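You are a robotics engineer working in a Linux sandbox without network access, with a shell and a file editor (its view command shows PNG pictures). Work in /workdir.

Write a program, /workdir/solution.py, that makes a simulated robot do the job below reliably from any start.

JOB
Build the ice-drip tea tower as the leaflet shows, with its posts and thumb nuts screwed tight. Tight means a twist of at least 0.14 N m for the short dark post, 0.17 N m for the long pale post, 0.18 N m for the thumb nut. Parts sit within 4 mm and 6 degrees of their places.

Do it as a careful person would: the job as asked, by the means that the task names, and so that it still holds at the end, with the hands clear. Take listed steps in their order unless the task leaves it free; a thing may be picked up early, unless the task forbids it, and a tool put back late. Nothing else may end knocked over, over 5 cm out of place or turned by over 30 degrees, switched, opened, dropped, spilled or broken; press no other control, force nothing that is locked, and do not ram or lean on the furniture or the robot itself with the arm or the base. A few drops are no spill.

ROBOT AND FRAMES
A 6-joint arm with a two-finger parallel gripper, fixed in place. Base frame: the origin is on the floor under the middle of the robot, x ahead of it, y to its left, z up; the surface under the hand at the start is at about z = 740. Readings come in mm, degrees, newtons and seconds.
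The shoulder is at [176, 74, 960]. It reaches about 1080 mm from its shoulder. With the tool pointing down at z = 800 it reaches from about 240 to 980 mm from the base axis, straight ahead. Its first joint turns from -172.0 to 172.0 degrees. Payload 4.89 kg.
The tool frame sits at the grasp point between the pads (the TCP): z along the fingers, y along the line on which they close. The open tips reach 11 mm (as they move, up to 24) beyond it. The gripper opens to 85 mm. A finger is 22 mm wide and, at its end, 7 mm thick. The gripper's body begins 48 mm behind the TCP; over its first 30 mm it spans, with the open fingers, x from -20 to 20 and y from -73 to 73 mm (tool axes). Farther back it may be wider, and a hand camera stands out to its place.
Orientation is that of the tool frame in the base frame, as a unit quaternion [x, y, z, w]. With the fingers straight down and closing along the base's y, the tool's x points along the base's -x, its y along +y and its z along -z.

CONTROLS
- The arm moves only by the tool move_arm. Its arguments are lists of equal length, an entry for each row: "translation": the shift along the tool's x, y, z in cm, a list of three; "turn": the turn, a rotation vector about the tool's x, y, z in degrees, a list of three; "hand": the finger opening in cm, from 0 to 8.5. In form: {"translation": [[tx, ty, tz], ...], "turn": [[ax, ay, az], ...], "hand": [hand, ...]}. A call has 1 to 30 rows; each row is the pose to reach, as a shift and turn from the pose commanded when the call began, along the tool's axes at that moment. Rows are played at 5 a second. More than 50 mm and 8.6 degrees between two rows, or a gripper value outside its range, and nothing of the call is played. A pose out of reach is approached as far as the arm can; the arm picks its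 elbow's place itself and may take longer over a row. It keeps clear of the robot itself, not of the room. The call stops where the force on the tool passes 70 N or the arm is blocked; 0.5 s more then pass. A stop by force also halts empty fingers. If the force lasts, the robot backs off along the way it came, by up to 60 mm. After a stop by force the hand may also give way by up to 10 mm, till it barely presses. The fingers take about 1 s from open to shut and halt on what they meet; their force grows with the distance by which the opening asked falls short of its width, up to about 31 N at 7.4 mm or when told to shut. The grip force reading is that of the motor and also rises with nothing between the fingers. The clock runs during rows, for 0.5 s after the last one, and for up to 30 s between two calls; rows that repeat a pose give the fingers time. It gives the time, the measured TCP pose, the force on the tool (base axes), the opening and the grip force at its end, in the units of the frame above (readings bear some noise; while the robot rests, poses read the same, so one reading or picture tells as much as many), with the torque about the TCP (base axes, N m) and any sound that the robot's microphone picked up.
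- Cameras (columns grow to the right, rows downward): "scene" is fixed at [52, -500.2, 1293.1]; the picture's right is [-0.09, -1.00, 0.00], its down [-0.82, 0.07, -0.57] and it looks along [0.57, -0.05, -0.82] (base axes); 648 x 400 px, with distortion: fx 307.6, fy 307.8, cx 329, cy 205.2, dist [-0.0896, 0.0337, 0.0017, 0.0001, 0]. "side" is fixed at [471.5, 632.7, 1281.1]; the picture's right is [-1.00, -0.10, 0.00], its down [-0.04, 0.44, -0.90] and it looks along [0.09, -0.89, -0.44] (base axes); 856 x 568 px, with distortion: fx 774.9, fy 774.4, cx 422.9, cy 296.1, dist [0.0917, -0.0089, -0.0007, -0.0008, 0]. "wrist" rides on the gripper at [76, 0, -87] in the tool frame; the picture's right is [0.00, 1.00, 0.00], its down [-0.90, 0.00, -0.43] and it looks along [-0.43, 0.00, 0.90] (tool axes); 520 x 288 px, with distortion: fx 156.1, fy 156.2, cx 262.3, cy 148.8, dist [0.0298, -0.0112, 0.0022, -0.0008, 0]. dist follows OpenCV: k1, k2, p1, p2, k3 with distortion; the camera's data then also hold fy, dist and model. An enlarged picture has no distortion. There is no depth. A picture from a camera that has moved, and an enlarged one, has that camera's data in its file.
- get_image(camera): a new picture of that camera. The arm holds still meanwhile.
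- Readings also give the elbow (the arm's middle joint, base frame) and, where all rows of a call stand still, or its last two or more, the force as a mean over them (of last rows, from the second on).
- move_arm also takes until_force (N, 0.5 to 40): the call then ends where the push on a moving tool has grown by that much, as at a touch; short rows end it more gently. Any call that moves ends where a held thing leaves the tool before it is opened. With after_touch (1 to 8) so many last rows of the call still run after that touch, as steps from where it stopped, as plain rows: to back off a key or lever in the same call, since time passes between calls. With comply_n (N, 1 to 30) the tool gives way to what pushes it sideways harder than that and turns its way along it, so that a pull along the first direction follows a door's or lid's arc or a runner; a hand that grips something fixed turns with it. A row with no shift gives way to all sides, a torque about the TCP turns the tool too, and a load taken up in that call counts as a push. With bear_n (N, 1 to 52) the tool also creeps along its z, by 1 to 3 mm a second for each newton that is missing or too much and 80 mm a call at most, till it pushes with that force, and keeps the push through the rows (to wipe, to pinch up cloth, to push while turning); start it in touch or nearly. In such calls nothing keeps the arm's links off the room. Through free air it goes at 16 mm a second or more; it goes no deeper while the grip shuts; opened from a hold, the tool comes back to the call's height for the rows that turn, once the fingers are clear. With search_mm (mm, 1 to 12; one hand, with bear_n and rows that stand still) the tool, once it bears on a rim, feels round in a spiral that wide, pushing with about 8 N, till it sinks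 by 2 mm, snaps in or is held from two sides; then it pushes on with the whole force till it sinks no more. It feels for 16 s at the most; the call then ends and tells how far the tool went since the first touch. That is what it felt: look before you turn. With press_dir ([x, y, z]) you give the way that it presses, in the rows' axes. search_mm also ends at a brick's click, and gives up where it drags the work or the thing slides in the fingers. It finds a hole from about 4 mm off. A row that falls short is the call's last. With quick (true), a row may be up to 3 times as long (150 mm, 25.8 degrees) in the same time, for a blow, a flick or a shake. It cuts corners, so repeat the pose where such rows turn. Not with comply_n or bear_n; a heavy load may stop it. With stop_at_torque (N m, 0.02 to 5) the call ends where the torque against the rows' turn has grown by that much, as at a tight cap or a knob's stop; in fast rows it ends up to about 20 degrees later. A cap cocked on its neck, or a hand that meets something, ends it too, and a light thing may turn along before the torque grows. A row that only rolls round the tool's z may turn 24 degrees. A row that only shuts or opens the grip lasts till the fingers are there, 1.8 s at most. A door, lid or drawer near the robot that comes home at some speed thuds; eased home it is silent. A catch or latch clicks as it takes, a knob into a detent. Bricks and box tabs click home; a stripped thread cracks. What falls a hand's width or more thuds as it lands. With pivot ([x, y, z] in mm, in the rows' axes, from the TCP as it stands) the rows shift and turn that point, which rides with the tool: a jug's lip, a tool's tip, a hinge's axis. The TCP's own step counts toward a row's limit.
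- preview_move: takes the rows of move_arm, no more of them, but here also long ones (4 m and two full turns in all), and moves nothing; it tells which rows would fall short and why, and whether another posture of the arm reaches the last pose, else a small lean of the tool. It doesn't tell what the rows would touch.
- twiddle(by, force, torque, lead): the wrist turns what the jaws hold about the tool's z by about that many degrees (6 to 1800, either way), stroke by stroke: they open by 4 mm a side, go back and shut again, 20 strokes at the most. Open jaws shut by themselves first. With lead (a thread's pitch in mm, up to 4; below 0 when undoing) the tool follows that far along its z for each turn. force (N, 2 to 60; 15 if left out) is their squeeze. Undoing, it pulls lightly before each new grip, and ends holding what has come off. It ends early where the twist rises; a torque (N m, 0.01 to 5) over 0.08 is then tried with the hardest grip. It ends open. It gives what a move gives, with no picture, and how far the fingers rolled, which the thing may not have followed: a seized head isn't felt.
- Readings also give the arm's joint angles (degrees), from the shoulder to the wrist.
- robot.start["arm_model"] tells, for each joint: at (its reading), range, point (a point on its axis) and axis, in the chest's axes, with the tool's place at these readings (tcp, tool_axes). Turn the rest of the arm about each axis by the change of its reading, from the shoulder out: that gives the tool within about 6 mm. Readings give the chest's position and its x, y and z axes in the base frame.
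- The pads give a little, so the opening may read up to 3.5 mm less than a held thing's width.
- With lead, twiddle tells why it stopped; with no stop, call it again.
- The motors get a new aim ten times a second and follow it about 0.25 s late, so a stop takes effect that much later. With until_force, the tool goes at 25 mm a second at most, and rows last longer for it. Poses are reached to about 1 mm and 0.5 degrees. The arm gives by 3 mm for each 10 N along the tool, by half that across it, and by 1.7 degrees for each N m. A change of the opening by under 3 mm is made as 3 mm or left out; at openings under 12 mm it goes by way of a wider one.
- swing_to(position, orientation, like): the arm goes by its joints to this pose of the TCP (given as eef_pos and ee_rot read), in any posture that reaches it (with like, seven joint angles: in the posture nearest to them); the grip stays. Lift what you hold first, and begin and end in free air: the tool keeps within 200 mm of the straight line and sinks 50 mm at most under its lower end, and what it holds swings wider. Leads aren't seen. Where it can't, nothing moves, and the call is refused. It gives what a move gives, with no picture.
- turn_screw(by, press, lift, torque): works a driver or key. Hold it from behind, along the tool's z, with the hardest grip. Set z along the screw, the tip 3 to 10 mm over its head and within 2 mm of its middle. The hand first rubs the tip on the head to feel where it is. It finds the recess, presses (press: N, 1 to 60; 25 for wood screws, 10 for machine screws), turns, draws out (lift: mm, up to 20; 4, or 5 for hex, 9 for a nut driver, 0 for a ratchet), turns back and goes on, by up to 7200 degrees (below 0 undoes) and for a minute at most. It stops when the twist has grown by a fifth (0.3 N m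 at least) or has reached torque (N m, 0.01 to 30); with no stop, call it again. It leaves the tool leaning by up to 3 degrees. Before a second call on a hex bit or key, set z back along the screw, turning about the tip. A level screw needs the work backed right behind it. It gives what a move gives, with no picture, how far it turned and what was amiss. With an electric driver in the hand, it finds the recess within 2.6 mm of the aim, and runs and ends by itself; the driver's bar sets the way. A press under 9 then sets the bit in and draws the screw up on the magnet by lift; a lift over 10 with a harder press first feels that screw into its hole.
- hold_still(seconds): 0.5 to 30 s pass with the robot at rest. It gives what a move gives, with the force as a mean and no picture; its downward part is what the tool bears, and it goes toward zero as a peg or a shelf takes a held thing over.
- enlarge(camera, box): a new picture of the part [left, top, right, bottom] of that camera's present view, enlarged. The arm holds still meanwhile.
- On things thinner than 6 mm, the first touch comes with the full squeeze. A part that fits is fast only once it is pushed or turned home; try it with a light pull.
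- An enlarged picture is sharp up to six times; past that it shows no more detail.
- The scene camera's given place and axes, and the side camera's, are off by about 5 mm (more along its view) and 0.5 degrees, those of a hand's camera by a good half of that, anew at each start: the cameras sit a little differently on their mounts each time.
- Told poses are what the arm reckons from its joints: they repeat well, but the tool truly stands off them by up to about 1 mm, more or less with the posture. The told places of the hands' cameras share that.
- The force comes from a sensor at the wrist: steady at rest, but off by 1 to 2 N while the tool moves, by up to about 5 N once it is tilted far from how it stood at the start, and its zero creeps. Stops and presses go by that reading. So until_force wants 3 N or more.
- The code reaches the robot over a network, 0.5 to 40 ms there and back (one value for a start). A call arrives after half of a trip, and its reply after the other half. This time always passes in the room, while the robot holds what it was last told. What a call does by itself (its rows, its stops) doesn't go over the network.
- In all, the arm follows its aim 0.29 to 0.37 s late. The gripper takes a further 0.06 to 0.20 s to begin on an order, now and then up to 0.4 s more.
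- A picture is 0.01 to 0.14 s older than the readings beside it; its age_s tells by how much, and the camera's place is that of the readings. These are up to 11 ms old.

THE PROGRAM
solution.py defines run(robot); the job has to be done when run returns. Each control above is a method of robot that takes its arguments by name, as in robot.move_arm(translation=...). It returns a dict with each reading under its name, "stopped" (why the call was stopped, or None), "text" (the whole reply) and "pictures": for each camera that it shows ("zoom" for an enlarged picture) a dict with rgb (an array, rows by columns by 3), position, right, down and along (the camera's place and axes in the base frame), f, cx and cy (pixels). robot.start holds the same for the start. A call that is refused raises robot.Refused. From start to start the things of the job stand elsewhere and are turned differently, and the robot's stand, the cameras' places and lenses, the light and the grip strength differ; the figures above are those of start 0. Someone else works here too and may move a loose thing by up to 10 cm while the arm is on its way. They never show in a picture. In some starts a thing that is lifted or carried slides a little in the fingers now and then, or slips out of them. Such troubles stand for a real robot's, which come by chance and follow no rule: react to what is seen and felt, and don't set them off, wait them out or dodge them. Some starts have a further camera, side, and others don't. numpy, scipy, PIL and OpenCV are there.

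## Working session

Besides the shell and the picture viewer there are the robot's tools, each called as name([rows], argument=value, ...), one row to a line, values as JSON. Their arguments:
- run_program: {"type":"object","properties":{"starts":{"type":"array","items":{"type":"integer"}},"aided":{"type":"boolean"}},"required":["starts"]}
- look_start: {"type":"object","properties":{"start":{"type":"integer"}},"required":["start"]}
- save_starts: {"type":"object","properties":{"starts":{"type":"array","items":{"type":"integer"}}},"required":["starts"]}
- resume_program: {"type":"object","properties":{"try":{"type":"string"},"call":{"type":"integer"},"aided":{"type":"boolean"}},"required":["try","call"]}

Start 0 reads:
t: 0.0
eef_pos: [461.2, -380.2, 1011.9]
ee_rot: [0.0, 1.0, 0.0, 0.0]
force: [0.0, 0.0, 0.0]
wrist_torque: [0.0, 0.0, 0.0]
opening: 85.3
gripper_force: 0.0
joint angles: [-57.5, 8.8, 0.0, 99.9, 108.7, 90.0, -57.5]
elbow: [101.1, -51.0, 1380.0]
chest position: [-0.1, -0.0, 960.0]
chest axes: [[1.0, 0.0, 0.0], [0.0, 1.0, 0.0], [0.0, 0.0, 1.0]]
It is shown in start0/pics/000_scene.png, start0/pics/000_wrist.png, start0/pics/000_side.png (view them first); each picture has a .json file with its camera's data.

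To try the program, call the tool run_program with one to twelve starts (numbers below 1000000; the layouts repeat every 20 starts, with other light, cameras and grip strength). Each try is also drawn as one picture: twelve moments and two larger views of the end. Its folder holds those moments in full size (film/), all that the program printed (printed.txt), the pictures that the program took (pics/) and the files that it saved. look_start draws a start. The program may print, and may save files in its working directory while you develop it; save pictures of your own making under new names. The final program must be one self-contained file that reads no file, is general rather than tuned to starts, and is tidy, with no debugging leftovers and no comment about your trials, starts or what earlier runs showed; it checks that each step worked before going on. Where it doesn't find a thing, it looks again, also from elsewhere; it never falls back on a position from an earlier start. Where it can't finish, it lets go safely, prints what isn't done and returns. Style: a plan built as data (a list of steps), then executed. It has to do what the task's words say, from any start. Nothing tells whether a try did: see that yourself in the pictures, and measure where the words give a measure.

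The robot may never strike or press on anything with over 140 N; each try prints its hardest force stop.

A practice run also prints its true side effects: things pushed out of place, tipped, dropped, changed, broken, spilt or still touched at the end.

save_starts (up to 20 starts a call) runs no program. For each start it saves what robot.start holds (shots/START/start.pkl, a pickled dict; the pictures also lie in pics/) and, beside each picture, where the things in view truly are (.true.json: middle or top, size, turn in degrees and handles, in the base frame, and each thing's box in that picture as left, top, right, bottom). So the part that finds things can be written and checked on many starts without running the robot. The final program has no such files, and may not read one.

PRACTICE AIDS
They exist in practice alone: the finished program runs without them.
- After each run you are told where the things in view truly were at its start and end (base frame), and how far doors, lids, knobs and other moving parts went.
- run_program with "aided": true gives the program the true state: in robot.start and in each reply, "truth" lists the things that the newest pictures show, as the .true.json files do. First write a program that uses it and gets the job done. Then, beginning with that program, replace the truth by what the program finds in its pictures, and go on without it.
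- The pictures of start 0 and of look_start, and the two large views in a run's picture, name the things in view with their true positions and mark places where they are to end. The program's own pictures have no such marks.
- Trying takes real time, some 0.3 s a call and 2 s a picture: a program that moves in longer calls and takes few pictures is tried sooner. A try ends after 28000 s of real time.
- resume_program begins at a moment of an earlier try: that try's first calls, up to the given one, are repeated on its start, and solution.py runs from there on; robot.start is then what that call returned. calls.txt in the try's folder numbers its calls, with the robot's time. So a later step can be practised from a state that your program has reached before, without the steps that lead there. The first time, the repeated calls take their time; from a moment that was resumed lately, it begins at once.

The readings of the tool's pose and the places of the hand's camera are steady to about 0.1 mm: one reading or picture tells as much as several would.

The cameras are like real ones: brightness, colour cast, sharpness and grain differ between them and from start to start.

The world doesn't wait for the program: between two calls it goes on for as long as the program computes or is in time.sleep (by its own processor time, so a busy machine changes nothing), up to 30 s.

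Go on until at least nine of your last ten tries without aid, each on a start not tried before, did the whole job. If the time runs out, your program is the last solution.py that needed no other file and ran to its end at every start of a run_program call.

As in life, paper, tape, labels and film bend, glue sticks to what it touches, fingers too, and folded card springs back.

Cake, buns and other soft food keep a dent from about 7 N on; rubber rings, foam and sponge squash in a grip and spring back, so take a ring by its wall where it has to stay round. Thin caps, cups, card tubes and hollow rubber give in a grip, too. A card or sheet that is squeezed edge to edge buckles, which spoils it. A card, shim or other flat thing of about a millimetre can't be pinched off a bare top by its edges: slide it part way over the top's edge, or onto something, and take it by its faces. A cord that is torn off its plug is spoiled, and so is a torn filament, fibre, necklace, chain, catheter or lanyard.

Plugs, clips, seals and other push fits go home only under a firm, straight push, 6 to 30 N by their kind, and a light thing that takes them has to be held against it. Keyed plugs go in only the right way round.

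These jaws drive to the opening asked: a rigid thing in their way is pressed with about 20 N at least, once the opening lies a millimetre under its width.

```bash
cd /workdir && ls -laR . | head -60 && cat start0/pics/*.json; nproc; free -g; python3 -V; pip list 2>/dev/null | head -80
```

```text
.:
total 16
drwxr-xr-x  4 agent agent 4096 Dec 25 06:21 .
drwxr-xr-x 22 root  root  4096 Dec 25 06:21 ..
drwxr-xr-x  2 agent agent 4096 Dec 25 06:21 pics
drwxr-xr-x  3 agent agent 4096 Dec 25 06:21 start0

./pics:
total 8
drwxr-xr-x 2 agent agent 4096 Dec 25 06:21 .
drwxr-xr-x 4 agent agent 4096 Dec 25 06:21 ..

./start0:
total 12
drwxr-xr-x 3 agent agent 4096 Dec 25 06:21 .
drwxr-xr-x 4 agent agent 4096 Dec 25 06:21 ..
drwxr-xr-x 2 agent agent 4096 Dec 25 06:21 pics

./start0/pics:
total 1188
drwxr-xr-x 2 agent agent   4096 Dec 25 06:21 .
drwxr-xr-x 3 agent agent   4096 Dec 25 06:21 ..
-rw-r--r-- 1 agent agent    275 Jan  1  1970 000_scene.json
-rw-r--r-- 1 agent agent 395929 Jan  1  1970 000_scene.png
-rw-r--r-- 1 agent agent    274 Jan  1  1970 000_side.json
-rw-r--r-- 1 agent agent 557268 Jan  1  1970 000_side.png
-rw-r--r-- 1 agent agent    274 Jan  1  1970 000_wrist.json
-rw-r--r-- 1 agent agent 235973 Jan  1  1970 000_wrist.png
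{"position": [52.0, -500.2, 1293.1], "right": [-0.0906, -0.9959, 0.0], "down": [-0.8171, 0.0743, -0.5716], "along": [0.5693, -0.0518, -0.8205], "f": 307.6, "cx": 329.0, "cy": 205.2, "fy": 307.8, "dist": [-0.0896, 0.0337, 0.0017, 0.0001, 0], "model": "radial", "age_s": 0.081}{"position": [471.5, 632.7, 1281.1], "right": [-0.9953, -0.097, 0.0], "down": [-0.0427, 0.438, -0.8979], "along": [0.0871, -0.8937, -0.4401], "f": 774.9, "cx": 422.9, "cy": 296.1, "fy": 774.4, "dist": [0.0917, -0.0089, -0.0007, -0.0008, 0], "model": "radial", "age_s": 0.06}{"position": [383.9, -380.7, 1098.2], "right": [0.0021, 1.0, 0.0006], "down": [0.9028, -0.0022, 0.4302], "along": [0.4302, -0.0003, -0.9028], "f": 156.1, "cx": 262.3, "cy": 148.8, "fy": 156.2, "dist": [0.0298, -0.0112, 0.0022, -0.0008, 0], "model": "radial", "age_s": 0.021}2
               total        used        free      shared  buff/cache   available
Mem:               3           0           3           0           0           3
Swap:              0           0           0
Python 3.13.15
```

View /workdir/start0/pics/000_scene.png

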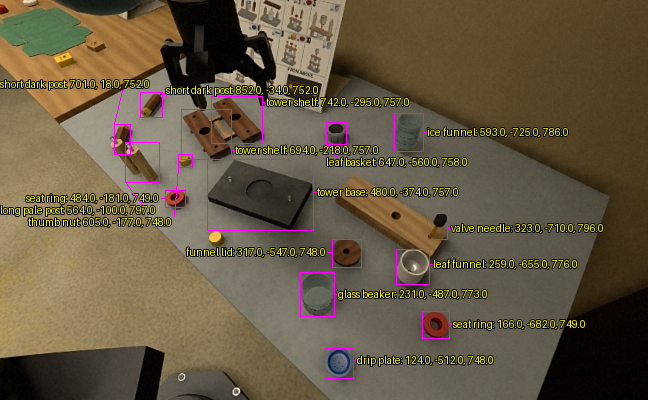

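View /workdir/start0/pics/000_wrist.png

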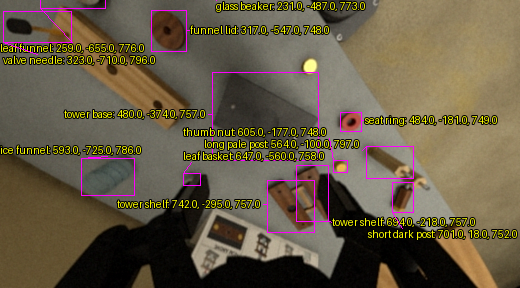

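View /workdir/start0/pics/000_side.png

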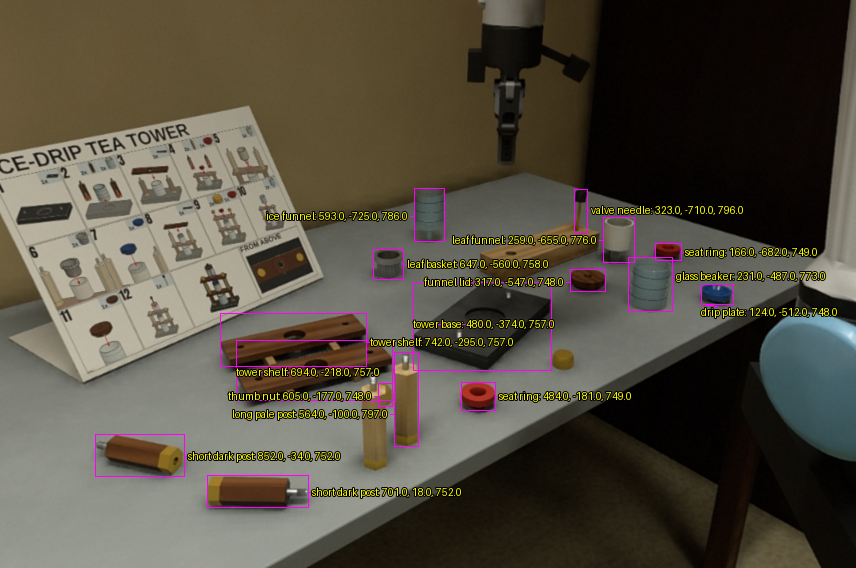

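save_starts(starts=[0,1,2,3,4,5,6,7,8,9,10,11,12,13,14,15,16,17,18,19])

```text
shots/0: start.pkl, pics/000_scene.true.json, pics/000_wrist.true.json, pics/000_side.true.json
shots/1: start.pkl, pics/000_scene.true.json, pics/000_wrist.true.json, pics/000_side.true.json
shots/2: start.pkl, pics/000_scene.true.json, pics/000_wrist.true.json, pics/000_side.true.json
shots/3: start.pkl, pics/000_scene.true.json, pics/000_wrist.true.json, pics/000_side.true.json
shots/4: start.pkl, pics/000_scene.true.json, pics/000_wrist.true.json, pics/000_side.true.json
shots/5: start.pkl, pics/000_scene.true.json, pics/000_wrist.true.json, pics/000_side.true.json
shots/6: start.pkl, pics/000_scene.true.json, pics/000_wrist.true.json, pics/000_side.true.json
shots/7: start.pkl, pics/000_scene.true.json, pics/000_wrist.true.json, pics/000_side.true.json
shots/8: start.pkl, pics/000_scene.true.json, pics/000_wrist.true.json, pics/000_side.true.json
shots/9: start.pkl, pics/000_scene.true.json, pics/000_wrist.true.json, pics/000_side.true.json
shots/10: start.pkl, pics/000_scene.true.json, pics/000_wrist.true.json, pics/000_side.true.json
shots/11: start.pkl, pics/000_scene.true.json, pics/000_wrist.true.json, pics/000_side.true.json
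shots/12: start.pkl, pics/000_scene.true.json, pics/000_wrist.true.json, pics/000_side.true.json
shots/13: start.pkl, pics/000_scene.true.json, pics/000_wrist.true.json, pics/000_side.true.json
shots/14: start.pkl, pics/000_scene.true.json, pics/000_wrist.true.json, pics/000_side.true.json
shots/15: start.pkl, pics/000_scene.true.json, pics/000_wrist.true.json, pics/000_side.true.json
shots/16: start.pkl, pics/000_scene.true.json, pics/000_wrist.true.json, pics/000_side.true.json
shots/17: start.pkl, pics/000_scene.true.json, pics/000_wrist.true.json, pics/000_side.true.json
shots/18: start.pkl, pics/000_scene.true.json, pics/000_wrist.true.json, pics/000_side.true.json
shots/19: start.pkl, pics/000_scene.true.json, pics/000_wrist.true.json, pics/000_side.true.json
```

```bash
cd /workdir && ls -R shots | head -40; python3 -c "
import numpy, scipy, cv2, PIL
print(numpy.__version__, scipy.__version__, cv2.__version__, PIL.__version__)"; python3 -c "import torch" ; python3 -c "import sklearn"; python3 -c "import matplotlib"; which gcc g++ cc
```

```text
shots:
0
1
10
11
12
13
14
15
16
17
18
19
2
3
4
5
6
7
8
9

shots/0:
pics
start.pkl

shots/0/pics:
000_scene.json
000_scene.png
000_scene.true.json
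000_side.json
000_side.png
000_side.true.json
000_wrist.json
000_wrist.png
000_wrist.true.json

shots/1:
pics
start.pkl
2.3.5 1.16.1 4.12.0 12.3.0Traceback (most recent call last):
  File "<string>", line 1, in <module>
    import torch
ModuleNotFoundError: No module named 'torch'
Traceback (most recent call last):
  File "<string>", line 1, in <module>
    import sklearn
ModuleNotFoundError: No module named 'sklearn'
Traceback (most recent call last):
  File "<string>", line 1, in <module>
    import matplotlib
ModuleNotFoundError: No module named 'matplotlib'
which: no gcc in (/usr/local/sbin:/usr/local/bin:/usr/sbin:/usr/bin:/sbin:/bin)
which: no g++ in (/usr/local/sbin:/usr/local/bin:/usr/sbin:/usr/bin:/sbin:/bin)
which: no cc in (/usr/local/sbin:/usr/local/bin:/usr/sbin:/usr/bin:/sbin:/bin)
```

```bash
cd /workdir && cat shots/0/pics/000_scene.true.json; echo; cat shots/0/pics/000_side.true.json; echo; python3 -c "
import pickle
d=pickle.load(open('shots/0/start.pkl','rb'))
for k,v in d.items():
    if k=='pictures':
        for c,p in v.items(): print(c,{a:(b.shape if a=='rgb' else b) for a,b in p.items()})
    else: print(k,v)
"
```

```text
{"time_s": 0.0, "things": [{"name": "tower base", "centre": [480.0, -374.0, 757.0], "size": [204.0, 116.0, 34.0], "yaw": 63.0, "tilt": 0, "foot_top_z": [740.0, 774.0], "box": [207, 159, 313, 230]}, {"name": "glass beaker", "centre": [231.0, -487.0, 773.0], "size": [56.0, 56.0, 66.0], "yaw": -45.0, "tilt": 0, "foot_top_z": [740.0, 806.0], "box": [300, 272, 334, 316]}, {"name": "tower shelf", "centre": [694.0, -218.0, 757.0], "size": [192.0, 54.0, 10.0], "yaw": -148.0, "tilt": 0, "foot_top_z": [752.0, 762.0], "box": [181, 109, 231, 159]}, {"name": "seat ring", "centre": [484.0, -181.0, 749.0], "size": [42.0, 42.0, 18.0], "yaw":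 -31.0, "tilt": 0, "foot_top_z": [740.0, 758.0], "box": [165, 190, 185, 207]}, {"name": "tower shelf", "centre": [742.0, -295.0, 757.0], "size": [192.0, 54.0, 10.0], "yaw": -148.0, "tilt": 0, "foot_top_z": [752.0, 762.0], "box": [211, 96, 262, 143]}, {"name": "seat ring", "centre": [166.0, -682.0, 749.0], "size": [42.0, 42.0, 18.0], "yaw": -154.0, "tilt": 0, "foot_top_z": [740.0, 758.0], "box": [422, 311, 449, 338]}, {"name": "leaf funnel", "centre": [259.0, -655.0, 776.0], "size": [48.0, 48.0, 72.0], "yaw": -16.0, "tilt": 0, "foot_top_z": [740.0, 812.0], "box": [396, 249, 429, 284]}, {"name": "leaf basket", "centre": [647.0, -560.0, 758.0], "size": [49.0, 49.0, 36.0], "yaw": -21.0, "tilt": 0, "foot_top_z": [740.0, 776.0], "box": [326, 122, 346, 144]}, {"name": "drip plate", "centre": [124.0, -512.0, 748.0], "size": [44.0, 44.0, 16.0], "yaw": 129.0, "tilt": 0, "foot_top_z": [740.0, 756.0], "box": [325, 348, 353, 378]}, {"name": "ice funnel", "centre": [593.0, -725.0, 786.0], "size": [56.0, 56.0, 92.0], "yaw": -69.0, "tilt": 0, "foot_top_z": [740.0, 832.0], "box": [394, 113, 423, 151]}, {"name": "funnel lid", "centre": [317.0, -547.0, 748.0], "size": [56.0, 56.0, 17.0], "yaw": -14.0, "tilt": 0, "foot_top_z": [740.0, 757.0], "box": [332, 239, 361, 267]}, {"name": "valve needle", "centre": [323.0, -710.0, 796.0], "size": [20.0, 20.0, 102.0], "yaw": -135.0, "tilt": 2, "foot_top_z": [745.0, 847.0], "box": [427, 213, 447, 239]}, {"name": "short dark post", "centre": [852.0, -34.0, 752.0], "size": [25.0, 29.0, 98.0], "yaw": -13.0, "tilt": 90, "foot_top_z": [740.0, 765.0], "box": [140, 92, 162, 117]}, {"name": "long pale post", "centre": [564.0, -100.0, 797.0], "size": [25.0, 29.0, 114.0], "yaw": -108.0, "tilt": 0, "foot_top_z": [740.0, 854.0], "box": [125, 142, 159, 182]}, {"name":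 "thumb nut", "centre": [605.0, -177.0, 748.0], "size": [29.0, 29.0, 17.0], "yaw": 138.0, "tilt": 0, "foot_top_z": [740.0, 757.0], "box": [178, 154, 192, 167]}, {"name": "short dark post", "centre": [701.0, 18.0, 752.0], "size": [25.0, 29.0, 98.0], "yaw": -177.0, "tilt": 90, "foot_top_z": [740.0, 765.0], "box": [114, 124, 130, 154]}]}
{"time_s": 0.0, "things": [{"name": "tower base", "centre": [480.0, -374.0, 757.0], "size": [204.0, 116.0, 34.0], "yaw": 63.0, "tilt": 0, "foot_top_z": [740.0, 774.0], "box": [413, 282, 551, 370]}, {"name": "glass beaker", "centre": [231.0, -487.0, 773.0], "size": [56.0, 56.0, 66.0], "yaw": -45.0, "tilt": 0, "foot_top_z": [740.0, 806.0], "box": [628, 257, 672, 311]}, {"name": "tower shelf", "centre": [694.0, -218.0, 757.0], "size": [192.0, 54.0, 10.0], "yaw": -148.0, "tilt": 0, "foot_top_z": [752.0, 762.0], "box": [236, 340, 392, 400]}, {"name": "seat ring", "centre": [484.0, -181.0, 749.0], "size": [42.0, 42.0, 18.0], "yaw": -31.0, "tilt": 0, "foot_top_z": [740.0, 758.0], "box": [461, 382, 495, 410]}, {"name": "tower shelf", "centre": [742.0, -295.0, 757.0], "size": [192.0, 54.0, 10.0], "yaw": -148.0, "tilt": 0, "foot_top_z": [752.0, 762.0], "box": [220, 313, 366, 366]}, {"name": "seat ring", "centre": [166.0, -682.0, 749.0], "size": [42.0, 42.0, 18.0], "yaw": -154.0, "tilt": 0, "foot_top_z": [740.0, 758.0], "box": [655, 243, 681, 260]}, {"name": "leaf funnel", "centre": [259.0, -655.0, 776.0], "size": [48.0, 48.0, 72.0], "yaw": -16.0, "tilt": 0, "foot_top_z": [740.0, 812.0], "box": [603, 217, 634, 262]}, {"name": "leaf basket", "centre": [647.0, -560.0, 758.0], "size": [49.0, 49.0, 36.0], "yaw": -21.0, "tilt": 0, "foot_top_z": [740.0, 776.0], "box": [373, 249, 403, 279]}, {"name": "drip plate", "centre": [124.0, -512.0, 748.0], "size": [44.0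, 44.0, 16.0], "yaw": 129.0, "tilt": 0, "foot_top_z": [740.0, 756.0], "box": [701, 284, 733, 304]}, {"name": "ice funnel", "centre": [593.0, -725.0, 786.0], "size": [56.0, 56.0, 92.0], "yaw": -69.0, "tilt": 0, "foot_top_z": [740.0, 832.0], "box": [414, 188, 444, 241]}, {"name": "funnel lid", "centre": [317.0, -547.0, 748.0], "size": [56.0, 56.0, 17.0], "yaw": -14.0, "tilt": 0, "foot_top_z": [740.0, 757.0], "box": [570, 269, 605, 291]}, {"name": "valve needle", "centre": [323.0, -710.0, 796.0], "size": [20.0, 20.0, 102.0], "yaw": -135.0, "tilt": 2, "foot_top_z": [745.0, 847.0], "box": [574, 189, 587, 232]}, {"name": "short dark post", "centre": [852.0, -34.0, 752.0], "size": [25.0, 29.0, 98.0], "yaw": -13.0, "tilt": 90, "foot_top_z": [740.0, 765.0], "box": [95, 434, 184, 476]}, {"name": "long pale post", "centre": [564.0, -100.0, 797.0], "size": [25.0, 29.0, 114.0], "yaw": -108.0, "tilt": 0, "foot_top_z": [740.0, 854.0], "box": [394, 352, 418, 446]}, {"name": "thumb nut", "centre": [605.0, -177.0, 748.0], "size": [29.0, 29.0, 17.0], "yaw": 138.0, "tilt": 0, "foot_top_z": [740.0, 757.0], "box": [378, 383, 392, 406]}, {"name": "short dark post", "centre": [701.0, 18.0, 752.0], "size": [25.0, 29.0, 98.0], "yaw": -177.0, "tilt": 90, "foot_top_z": [740.0, 765.0], "box": [207, 475, 308, 507]}]}
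stopped None
text t: 0.0
eef_pos: [461.2, -380.2, 1011.9]
ee_rot: [0.0, 1.0, 0.0, 0.0]
force: [0.0, 0.0, 0.0]
wrist_torque: [0.0, 0.0, 0.0]
opening: 85.3
gripper_force: 0.0
joint angles: [-57.5, 8.8, 0.0, 99.9, 108.7, 90.0, -57.5]
elbow: [101.1, -51.0, 1380.0]
chest position: [-0.1, -0.0, 960.0]
chest axes: [[1.0, 0.0, 0.0], [0.0, 1.0, 0.0], [0.0, 0.0, 1.0]]
t 0.0
eef_pos [461.2, -380.2, 1011.9]
ee_rot [0.0, 1.0, 0.0, 0.0]
force [0.0, 0.0, 0.0]
wrist_torque [0.0, 0.0, 0.0]
opening 85.3
gripper_force 0.0
joint angles [-57.5, 8.8, 0.0, 99.9, 108.7, 90.0, -57.5]
elbow [101.1, -51.0, 1380.0]
chest position [-0.1, -0.0, 960.0]
chest axes [[1.0, 0.0, 0.0], [0.0, 1.0, 0.0], [0.0, 0.0, 1.0]]
scene {'position': array([  52. , -500.2, 1293.1]), 'right': array([-0.0906, -0.9959,  0.    ]), 'down': array([-0.8171,  0.0743, -0.5716]), 'along': array([ 0.5693, -0.0518, -0.8205]), 'f': 307.6, 'cx': 329.0, 'cy': 205.2, 'fy': 307.8, 'dist': array([-0.0896,  0.0337,  0.0017,  0.0001,  0.    ]), 'model': 'radial', 'age_s': 0.081, 'rgb': (400, 648, 3)}
wrist {'position': array([ 383.9, -380.7, 1098.2]), 'right': array([2.1e-03, 1.0e+00, 6.0e-04]), 'down': array([ 0.9028, -0.0022,  0.4302]), 'along': array([ 4.302e-01, -3.000e-04, -9.028e-01]), 'f': 156.1, 'cx': 262.3, 'cy': 148.8, 'fy': 156.2, 'dist': array([ 0.0298, -0.0112,  0.0022, -0.0008,  0.    ]), 'model': 'radial', 'age_s': 0.021, 'rgb': (288, 520, 3)}
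side {'position': array([ 471.5,  632.7, 1281.1]), 'right': array([-0.9953, -0.097 ,  0.    ]), 'down': array([-0.0427,  0.438 , -0.8979]), 'along': array([ 0.0871, -0.8937, -0.4401]), 'f': 774.9, 'cx': 422.9, 'cy': 296.1, 'fy': 774.4, 'dist': array([ 0.0917, -0.0089, -0.0007, -0.0008,  0.    ]), 'model': 'radial', 'age_s': 0.06, 'rgb': (568, 856, 3)}
arm_model {'at': [-57.5, 8.83, 0.0, 99.92, 108.74, 90.01, -57.47], 'range': [[-170.0, 170.0], [-95.0, 112.0], [0.0, 0.0], [2.0, 164.0], [-66.0, 273.0], [-170.0, 170.0], [-175.0, 175.0]], 'point': [[60.0, 0.0, 0.0], [176.4, 74.1, 0.0], [176.4, 74.1, 0.0], [101.0, -51.3, 420.0], [300.4, -364.3, 293.9], [407.5, -296.1, 293.9], [461.2, -380.4, 193.9]], 'axis': [[0.0, 0.0, 1.0], [0.8434, 0.5373, 0.0], [0.0, 0.0, 0.0], [0.8434, 0.5373, 0.0], [-0.8434, -0.5373, 0.0], [-0.5373, 0.8434, 0.0002], [-0.0002, 0.0001, -1.0]], 'slides': [False, False, False, False, False, False, False], 'tcp': [461.2, -380.4, 51.9], 'tool_axes': [[-1.0, 0.0005, 0.0002], [0.0005, 1.0, 0.0001], [-0.0002, 0.0001, -1.0]]}
```

```bash
cd /workdir && mkdir -p v && python3 -c "
import cv2,numpy as np
for k in range(0,20,6):
    ims=[cv2.imread(f'shots/{i}/pics/000_scene.png') for i in range(k,min(k+6,20))]
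    print([i.shape for i in ims])
    ims=[cv2.resize(i,(648,400)) for i in ims]
    while len(ims)<6: ims.append(ims[0]*0)
    cv2.imwrite(f'v/sc{k}.png',np.vstack([np.hstack(ims[j:j+2]) for j in (0,2,4)]))
"
for i in $(seq 0 19); do cat shots/$i/pics/000_scene.json; echo; done;  for i in $(seq 0 19); do cat shots/$i/pics/000_side.json; echo; done; for i in $(seq 0 19); do cat shots/$i/pics/000_wrist.json; echo; done
```

```text
[(400, 648, 3), (400, 648, 3), (400, 648, 3), (400, 648, 3), (400, 648, 3), (400, 648, 3)]
[(400, 648, 3), (400, 648, 3), (400, 648, 3), (400, 648, 3), (400, 648, 3), (400, 648, 3)]
[(400, 648, 3), (400, 648, 3), (400, 648, 3), (400, 648, 3), (400, 648, 3), (400, 648, 3)]
[(400, 648, 3), (400, 648, 3)]
{"position": [52.0, -500.2, 1293.1], "right": [-0.0906, -0.9959, 0.0], "down": [-0.8171, 0.0743, -0.5716], "along": [0.5693, -0.0518, -0.8205], "f": 307.6, "cx": 329.0, "cy": 205.2, "fy": 307.8, "dist": [-0.0896, 0.0337, 0.0017, 0.0001, 0], "model": "radial", "age_s": 0.081}
{"position": [52.1, -650.7, 1453.2], "right": [-0.2805, -0.9598, 0.0], "down": [-0.7536, 0.2202, -0.6194], "along": [0.5945, -0.1738, -0.7851], "f": 270.6, "cx": 329.0, "cy": 205.2, "fy": 270.8, "dist": [-0.0896, 0.0337, 0.0017, 0.0001, 0], "model": "radial", "age_s": 0.087}
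{"position": [398.9, -649.6, 1452.6], "right": [0.3373, 0.9414, 0.0], "down": [0.8906, -0.3191, -0.324], "along": [-0.305, 0.1093, -0.9461], "f": 235.9, "cx": 329.0, "cy": 205.2, "fy": 236.0, "dist": [-0.0896, 0.0337, 0.0017, 0.0001, 0], "model": "radial", "age_s": 0.052}
{"position": [52.3, -500.3, 1293.4], "right": [-0.1097, -0.994, 0.0], "down": [-0.7368, 0.0813, -0.6712], "along": [0.6671, -0.0736, -0.7413], "f": 257.3, "cx": 329.0, "cy": 205.2, "fy": 257.4, "dist": [-0.0896, 0.0337, 0.0017, 0.0001, 0], "model": "radial", "age_s": 0.088}
{"position": [52.1, -499.5, 1452.4], "right": [0.2464, -0.9692, 0.0], "down": [-0.8288, -0.2107, -0.5184], "along": [0.5024, 0.1277, -0.8551], "f": 251.8, "cx": 329.0, "cy": 205.2, "fy": 251.9, "dist": [-0.0896, 0.0337, 0.0017, 0.0001, 0], "model": "radial", "age_s": 0.11}
{"position": [52.3, -649.2, 1453.5], "right": [0.3332, -0.9428, 0.0], "down": [-0.6697, -0.2367, -0.704], "along": [0.6637, 0.2346, -0.7102], "f": 320.4, "cx": 329.0, "cy": 205.2, "fy": 320.6, "dist": [-0.0896, 0.0337, 0.0017, 0.0001, 0], "model": "radial", "age_s": 0.019}
{"position": [51.4, -648.8, 1452.9], "right": [0.6535, -0.7569, 0.0], "down": [-0.6524, -0.5632, -0.5072], "along": [0.3839, 0.3314, -0.8618], "f": 278.8, "cx": 329.0, "cy": 205.2, "fy": 278.9, "dist": [-0.0896, 0.0337, 0.0017, 0.0001, 0], "model": "radial", "age_s": 0.09}
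{"position": [400.6, -500.5, 1292.6], "right": [-0.6723, -0.7402, 0.0], "down": [-0.7244, 0.6579, -0.2058], "along": [0.1524, -0.1384, -0.9786], "f": 235.9, "cx": 329.0, "cy": 205.2, "fy": 236.0, "dist": [-0.0896, 0.0337, 0.0017, 0.0001, 0], "model": "radial", "age_s": 0.047}
{"position": [221.2, -500.2, 1292.6], "right": [-0.1839, -0.9829, 0.0], "down": [-0.9305, 0.1741, -0.3223], "along": [0.3168, -0.0593, -0.9467], "f": 235.9, "cx": 329.0, "cy": 205.2, "fy": 236.0, "dist": [-0.0896, 0.0337, 0.0017, 0.0001, 0], "model": "radial", "age_s": 0.096}
{"position": [221.8, -500.7, 1293.0], "right": [-0.3496, -0.9369, 0.0], "down": [-0.7855, 0.2931, -0.545], "along": [0.5106, -0.1905, -0.8384], "f": 235.9, "cx": 329.0, "cy": 205.2, "fy": 236.0, "dist": [-0.0896, 0.0337, 0.0017, 0.0001, 0], "model": "radial", "age_s": 0.068}
{"position": [51.7, -648.9, 1453.0], "right": [0.5546, -0.8321, 0.0], "down": [-0.6819, -0.4545, -0.5732], "along": [0.4769, 0.3179, -0.8194], "f": 341.8, "cx": 329.0, "cy": 205.2, "fy": 342.0, "dist": [-0.0896, 0.0337, 0.0017, 0.0001, 0], "model": "radial", "age_s": 0.04}
{"position": [52.8, -650.1, 1293.9], "right": [-0.0167, -0.9999, 0.0], "down": [-0.5944, 0.01, -0.8041], "along": [0.804, -0.0135, -0.5945], "f": 272.9, "cx": 329.0, "cy": 205.2, "fy": 273.1, "dist": [-0.0896, 0.0337, 0.0017, 0.0001, 0], "model": "radial", "age_s": 0.121}
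{"position": [221.6, -499.3, 1292.9], "right": [0.3765, -0.9264, 0.0], "down": [-0.8136, -0.3307, -0.4782], "along": [0.443, 0.1801, -0.8783], "f": 235.9, "cx": 329.0, "cy": 205.2, "fy": 236.0, "dist": [-0.0896, 0.0337, 0.0017, 0.0001, 0], "model": "radial", "age_s": 0.047}
{"position": [400.9, -499.5, 1452.6], "right": [0.4636, -0.8861, 0.0], "down": [-0.8479, -0.4436, -0.2904], "along": [0.2573, 0.1346, -0.9569], "f": 235.9, "cx": 329.0, "cy": 205.2, "fy": 236.0, "dist": [-0.0896, 0.0337, 0.0017, 0.0001, 0], "model": "radial", "age_s": 0.08}
{"position": [400.7, -649.1, 1452.7], "right": [0.7773, -0.6291, 0.0], "down": [-0.5986, -0.7395, -0.3081], "along": [0.1938, 0.2394, -0.9514], "f": 277.8, "cx": 329.0, "cy": 205.2, "fy": 277.9, "dist": [-0.0896, 0.0337, 0.0017, 0.0001, 0], "model": "radial", "age_s": 0.047}
{"position": [400.4, -499.9, 1452.5], "right": [0.2005, -0.9797, 0.0], "down": [-0.971, -0.1988, -0.1327], "along": [0.13, 0.0266, -0.9912], "f": 273.5, "cx": 329.0, "cy": 205.2, "fy": 273.7, "dist": [-0.0896, 0.0337, 0.0017, 0.0001, 0], "model": "radial", "age_s": 0.087}
{"position": [52.2, -500.6, 1293.3], "right": [-0.2808, -0.9598, 0.0], "down": [-0.7409, 0.2168, -0.6356], "along": [0.6101, -0.1785, -0.772], "f": 312.0, "cx": 329.0, "cy": 205.2, "fy": 312.2, "dist": [-0.0896, 0.0337, 0.0017, 0.0001, 0], "model": "radial", "age_s": 0.03}
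{"position": [400.6, -500.2, 1292.5], "right": [-0.3239, -0.9461, 0.0], "down": [-0.9321, 0.3191, -0.1715], "along": [0.1623, -0.0555, -0.9852], "f": 235.9, "cx": 329.0, "cy": 205.2, "fy": 236.0, "dist": [-0.0896, 0.0337, 0.0017, 0.0001, 0], "model": "radial", "age_s": 0.11}
{"position": [220.9, -649.3, 1452.6], "right": [0.6073, -0.7945, 0.0], "down": [-0.7541, -0.5764, -0.3149], "along": [0.2502, 0.1912, -0.9491], "f": 324.3, "cx": 329.0, "cy": 205.2, "fy": 324.5, "dist": [-0.0896, 0.0337, 0.0017, 0.0001, 0], "model": "radial", "age_s": 0.095}
{"position": [399.8, -499.9, 1292.4], "right": [0.0838, 0.9965, 0.0], "down": [0.9943, -0.0837, -0.0662], "along": [-0.066, 0.0056, -0.9978], "f": 235.9, "cx": 329.0, "cy": 205.2, "fy": 236.0, "dist": [-0.0896, 0.0337, 0.0017, 0.0001, 0], "model": "radial", "age_s": 0.045}
{"position": [471.5, 632.7, 1281.1], "right": [-0.9953, -0.097, 0.0], "down": [-0.0427, 0.438, -0.8979], "along": [0.0871, -0.8937, -0.4401], "f": 774.9, "cx": 422.9, "cy": 296.1, "fy": 774.4, "dist": [0.0917, -0.0089, -0.0007, -0.0008, 0], "model": "radial", "age_s": 0.06}
{"position": [788.8, 507.1, 1136.1], "right": [-0.9682, 0.2502, 0.0], "down": [0.0824, 0.3187, -0.9443], "along": [-0.2363, -0.9142, -0.3291], "f": 726.7, "cx": 422.9, "cy": 296.1, "fy": 726.2, "dist": [0.0917, -0.0089, -0.0007, -0.0008, 0], "model": "radial", "age_s": 0.081}
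{"position": [-536.2, -389.2, 1263.1], "right": [-0.1198, -0.9928, 0.0], "down": [-0.401, 0.0484, -0.9148], "along": [0.9082, -0.1096, -0.4039], "f": 774.9, "cx": 422.9, "cy": 296.1, "fy": 774.4, "dist": [0.0917, -0.0089, -0.0007, -0.0008, 0], "model": "radial", "age_s": 0.036}
{"position": [-396.4, -380.8, 1306.9], "right": [0.0291, -0.9996, 0.0], "down": [-0.4993, -0.0146, -0.8663], "along": [0.866, 0.0253, -0.4995], "f": 698.6, "cx": 422.9, "cy": 296.1, "fy": 698.1, "dist": [0.0917, -0.0089, -0.0007, -0.0008, 0], "model": "radial", "age_s": 0.104}
{"position": [867.8, 456.7, 1306.1], "right": [-0.886, 0.4636, 0.0], "down": [0.2165, 0.4137, -0.8843], "along": [-0.41, -0.7835, -0.467], "f": 720.0, "cx": 422.9, "cy": 296.1, "fy": 719.5, "dist": [0.0917, -0.0089, -0.0007, -0.0008, 0], "model": "radial", "age_s": 0.08}
{"position": [1021.6, 942.0, 1300.7], "right": [-0.9445, 0.3286, 0.0], "down": [0.1043, 0.2997, -0.9483], "along": [-0.3116, -0.8957, -0.3173], "f": 774.9, "cx": 422.9, "cy": 296.1, "fy": 774.4, "dist": [0.0917, -0.0089, -0.0007, -0.0008, 0], "model": "radial", "age_s": 0.043}
{"position": [1185.4, 601.2, 1214.2], "right": [-0.8352, 0.55, 0.0], "down": [0.1494, 0.2268, -0.9624], "along": [-0.5293, -0.8038, -0.2716], "f": 774.9, "cx": 422.9, "cy": 296.1, "fy": 774.4, "dist": [0.0917, -0.0089, -0.0007, -0.0008, 0], "model": "radial", "age_s": 0.12}
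{"position": [638.2, 652.1, 1303.1], "right": [-0.9944, 0.1058, 0.0], "down": [0.0485, 0.4555, -0.8889], "along": [-0.0941, -0.8839, -0.458], "f": 667.4, "cx": 422.9, "cy": 296.1, "fy": 666.9, "dist": [0.0917, -0.0089, -0.0007, -0.0008, 0], "model": "radial", "age_s": 0.058}
{"position": [1158.1, 449.7, 1344.7], "right": [-0.7745, 0.6326, 0.0], "down": [0.3319, 0.4062, -0.8514], "along": [-0.5386, -0.6593, -0.5246], "f": 672.0, "cx": 422.9, "cy": 296.1, "fy": 671.6, "dist": [0.0917, -0.0089, -0.0007, -0.0008, 0], "model": "radial", "age_s": 0.071}
{"position": [590.3, 708.2, 1311.4], "right": [-0.9992, -0.0394, 0.0], "down": [-0.0174, 0.4425, -0.8966], "along": [0.0353, -0.8959, -0.4429], "f": 709.6, "cx": 422.9, "cy": 296.1, "fy": 709.1, "dist": [0.0917, -0.0089, -0.0007, -0.0008, 0], "model": "radial", "age_s": 0.109}
{"position": [860.7, 564.5, 1189.0], "right": [-0.9536, 0.3011, 0.0], "down": [0.101, 0.3198, -0.9421], "along": [-0.2837, -0.8984, -0.3354], "f": 672.1, "cx": 422.9, "cy": 296.1, "fy": 671.6, "dist": [0.0917, -0.0089, -0.0007, -0.0008, 0], "model": "radial", "age_s": 0.022}
{"position": [623.0, 736.1, 1204.2], "right": [-1.0, 0.0075, 0.0], "down": [0.0025, 0.3261, -0.9453], "along": [-0.0071, -0.9453, -0.3261], "f": 679.5, "cx": 422.9, "cy": 296.1, "fy": 679.0, "dist": [0.0917, -0.0089, -0.0007, -0.0008, 0], "model": "radial", "age_s": 0.074}
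{"position": [1283.5, 754.2, 1343.4], "right": [-0.881, 0.4732, 0.0], "down": [0.1752, 0.3261, -0.929], "along": [-0.4396, -0.8184, -0.3702], "f": 774.9, "cx": 422.9, "cy": 296.1, "fy": 774.4, "dist": [0.0917, -0.0089, -0.0007, -0.0008, 0], "model": "radial", "age_s": 0.073}
{"position": [1116.8, 378.1, 1235.0], "right": [-0.8149, 0.5796, 0.0], "down": [0.231, 0.3248, -0.9172], "along": [-0.5316, -0.7474, -0.3985], "f": 719.7, "cx": 422.9, "cy": 296.1, "fy": 719.1, "dist": [0.0917, -0.0089, -0.0007, -0.0008, 0], "model": "radial", "age_s": 0.065}
{"position": [896.3, 996.6, 1211.0], "right": [-0.9741, 0.2261, 0.0], "down": [0.0586, 0.2526, -0.9658], "along": [-0.2184, -0.9408, -0.2593], "f": 774.9, "cx": 422.9, "cy": 296.1, "fy": 774.4, "dist": [0.0917, -0.0089, -0.0007, -0.0008, 0], "model": "radial", "age_s": 0.036}
{"position": [838.0, 656.1, 1104.5], "right": [-0.9897, 0.143, 0.0], "down": [0.0345, 0.2391, -0.9704], "along": [-0.1388, -0.9604, -0.2415], "f": 709.5, "cx": 422.9, "cy": 296.1, "fy": 709.0, "dist": [0.0917, -0.0089, -0.0007, -0.0008, 0], "model": "radial", "age_s": 0.072}
{"position": [624.3, 880.9, 1136.1], "right": [-0.9995, 0.031, 0.0], "down": [0.0063, 0.2039, -0.979], "along": [-0.0303, -0.9785, -0.204], "f": 774.9, "cx": 422.9, "cy": 296.1, "fy": 774.4, "dist": [0.0917, -0.0089, -0.0007, -0.0008, 0], "model": "radial", "age_s": 0.036}
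{"position": [-461.0, -387.9, 1095.3], "right": [-0.0005, -1.0, 0.0], "down": [-0.2577, 0.0001, -0.9662], "along": [0.9662, -0.0005, -0.2577], "f": 701.4, "cx": 422.9, "cy": 296.1, "fy": 700.9, "dist": [0.0917, -0.0089, -0.0007, -0.0008, 0], "model": "radial", "age_s": 0.114}
{"position": [666.2, 772.9, 1316.4], "right": [-0.9912, 0.1326, 0.0], "down": [0.0472, 0.3525, -0.9346], "along": [-0.124, -0.9264, -0.3556], "f": 774.9, "cx": 422.9, "cy": 296.1, "fy": 774.4, "dist": [0.0917, -0.0089, -0.0007, -0.0008, 0], "model": "radial", "age_s": 0.069}
{"position": [817.9, 671.2, 1087.7], "right": [-0.9678, 0.2518, 0.0], "down": [0.0506, 0.1946, -0.9796], "along": [-0.2466, -0.948, -0.2011], "f": 735.7, "cx": 422.9, "cy": 296.1, "fy": 735.2, "dist": [0.0917, -0.0089, -0.0007, -0.0008, 0], "model": "radial", "age_s": 0.03}
{"position": [383.9, -380.7, 1098.2], "right": [0.0021, 1.0, 0.0006], "down": [0.9028, -0.0022, 0.4302], "along": [0.4302, -0.0003, -0.9028], "f": 156.1, "cx": 262.3, "cy": 148.8, "fy": 156.2, "dist": [0.0298, -0.0112, 0.0022, -0.0008, 0], "model": "radial", "age_s": 0.021}
{"position": [356.8, -229.9, 1080.0], "right": [-0.0014, 1.0, -0.0007], "down": [0.9021, 0.0015, 0.4317], "along": [0.4317, -0.0001, -0.9021], "f": 156.1, "cx": 262.3, "cy": 148.8, "fy": 156.2, "dist": [0.0298, -0.0112, 0.0022, -0.0008, 0], "model": "radial", "age_s": 0.091}
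{"position": [128.5, -497.5, 1165.6], "right": [0.0018, 1.0, -0.0008], "down": [0.9019, -0.0012, 0.4321], "along": [0.4321, -0.0015, -0.9019], "f": 156.1, "cx": 262.3, "cy": 148.8, "fy": 156.2, "dist": [0.0298, -0.0112, 0.0022, -0.0008, 0], "model": "radial", "age_s": 0.043}
{"position": [455.2, -9.4, 1072.3], "right": [-0.0, 1.0, 0.0009], "down": [0.9024, -0.0004, 0.4307], "along": [0.4307, 0.0009, -0.9024], "f": 156.1, "cx": 262.3, "cy": 148.8, "fy": 156.2, "dist": [0.0298, -0.0112, 0.0022, -0.0008, 0], "model": "radial", "age_s": 0.1}
{"position": [484.4, 8.6, 1173.8], "right": [-0.0025, 1.0, -0.0025], "down": [0.9015, 0.0034, 0.4328], "along": [0.4328, -0.0011, -0.9015], "f": 156.1, "cx": 262.3, "cy": 148.8, "fy": 156.2, "dist": [0.0298, -0.0112, 0.0022, -0.0008, 0], "model": "radial", "age_s": 0.04}
{"position": [525.7, 119.3, 1168.6], "right": [0.0007, 1.0, 0.0], "down": [0.9024, -0.0006, 0.4308], "along": [0.4308, -0.0003, -0.9024], "f": 156.1, "cx": 262.3, "cy": 148.8, "fy": 156.2, "dist": [0.0298, -0.0112, 0.0022, -0.0008, 0], "model": "radial", "age_s": 0.026}
{"position": [470.4, -34.3, 1070.4], "right": [0.0014, 1.0, 0.001], "down": [0.9025, -0.0017, 0.4306], "along": [0.4306, 0.0003, -0.9025], "f": 156.1, "cx": 262.3, "cy": 148.8, "fy": 156.2, "dist": [0.0298, -0.0112, 0.0022, -0.0008, 0], "model": "radial", "age_s": 0.097}
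{"position": [364.7, -164.0, 1130.5], "right": [0.0002, 1.0, -0.0005], "down": [0.9023, -0.0, 0.4311], "along": [0.4311, -0.0006, -0.9023], "f": 156.1, "cx": 262.3, "cy": 148.8, "fy": 156.2, "dist": [0.0298, -0.0112, 0.0022, -0.0008, 0], "model": "radial", "age_s": 0.023}
{"position": [440.5, 216.1, 1071.0], "right": [0.0005, 1.0, -0.0004], "down": [0.9025, -0.0003, 0.4307], "along": [0.4307, -0.0006, -0.9025], "f": 156.1, "cx": 262.3, "cy": 148.8, "fy": 156.2, "dist": [0.0298, -0.0112, 0.0022, -0.0008, 0], "model": "radial", "age_s": 0.044}
{"position": [372.5, -134.3, 1134.1], "right": [0.0004, 1.0, -0.0002], "down": [0.9023, -0.0004, 0.4309], "along": [0.4309, -0.0004, -0.9023], "f": 156.1, "cx": 262.3, "cy": 148.8, "fy": 156.2, "dist": [0.0298, -0.0112, 0.0022, -0.0008, 0], "model": "radial", "age_s": 0.042}
{"position": [493.6, -158.0, 1102.0], "right": [-0.0011, 1.0, -0.0004], "down": [0.9029, 0.0012, 0.4299], "along": [0.4299, 0.0002, -0.9029], "f": 156.1, "cx": 262.3, "cy": 148.8, "fy": 156.2, "dist": [0.0298, -0.0112, 0.0022, -0.0008, 0], "model": "radial", "age_s": 0.051}
{"position": [493.5, -245.7, 1143.3], "right": [-0.0018, 1.0, -0.0005], "down": [0.9022, 0.0018, 0.4314], "along": [0.4314, 0.0003, -0.9022], "f": 156.1, "cx": 262.3, "cy": 148.8, "fy": 156.2, "dist": [0.0298, -0.0112, 0.0022, -0.0008, 0], "model": "radial", "age_s": 0.049}
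{"position": [479.9, 74.4, 1076.7], "right": [0.0001, 1.0, 0.0002], "down": [0.9025, -0.0001, 0.4307], "along": [0.4307, 0.0002, -0.9025], "f": 156.1, "cx": 262.3, "cy": 148.8, "fy": 156.2, "dist": [0.0298, -0.0112, 0.0022, -0.0008, 0], "model": "radial", "age_s": 0.048}
{"position": [519.8, -133.0, 1155.2], "right": [0.0019, 1.0, -0.0002], "down": [0.9026, -0.0016, 0.4307], "along": [0.4306, -0.001, -0.9026], "f": 156.1, "cx": 262.3, "cy": 148.8, "fy": 156.2, "dist": [0.0298, -0.0112, 0.0022, -0.0008, 0], "model": "radial", "age_s": 0.047}
{"position": [200.4, -435.8, 1178.7], "right": [0.0033, 1.0, 0.0013], "down": [0.9022, -0.0036, 0.4313], "along": [0.4313, -0.0002, -0.9022], "f": 156.1, "cx": 262.3, "cy": 148.8, "fy": 156.2, "dist": [0.0298, -0.0112, 0.0022, -0.0008, 0], "model": "radial", "age_s": 0.036}
{"position": [188.4, -420.2, 1103.0], "right": [-0.0006, 1.0, 0.0], "down": [0.903, 0.0006, 0.4296], "along": [0.4296, 0.0003, -0.903], "f": 156.1, "cx": 262.3, "cy": 148.8, "fy": 156.2, "dist": [0.0298, -0.0112, 0.0022, -0.0008, 0], "model": "radial", "age_s": 0.049}
{"position": [448.6, -325.6, 1128.4], "right": [0.0019, 1.0, 0.0006], "down": [0.9029, -0.0019, 0.4299], "along": [0.4299, -0.0003, -0.9029], "f": 156.1, "cx": 262.3, "cy": 148.8, "fy": 156.2, "dist": [0.0298, -0.0112, 0.0022, -0.0008, 0], "model": "radial", "age_s": 0.021}
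{"position": [236.0, -391.9, 1077.0], "right": [-0.0001, 1.0, 0.0003], "down": [0.9026, -0.0001, 0.4306], "along": [0.4306, 0.0003, -0.9026], "f": 156.1, "cx": 262.3, "cy": 148.8, "fy": 156.2, "dist": [0.0298, -0.0112, 0.0022, -0.0008, 0], "model": "radial", "age_s": 0.026}
{"position": [80.9, -619.6, 1164.3], "right": [0.0014, 1.0, -0.0006], "down": [0.9027, -0.001, 0.4303], "along": [0.4303, -0.0011, -0.9027], "f": 156.1, "cx": 262.3, "cy": 148.8, "fy": 156.2, "dist": [0.0298, -0.0112, 0.0022, -0.0008, 0], "model": "radial", "age_s": 0.047}
{"position": [174.8, -386.4, 1108.8], "right": [-0.0017, 1.0, -0.0013], "down": [0.9028, 0.0021, 0.4301], "along": [0.4301, -0.0005, -0.9028], "f": 156.1, "cx": 262.3, "cy": 148.8, "fy": 156.2, "dist": [0.0298, -0.0112, 0.0022, -0.0008, 0], "model": "radial", "age_s": 0.03}
```

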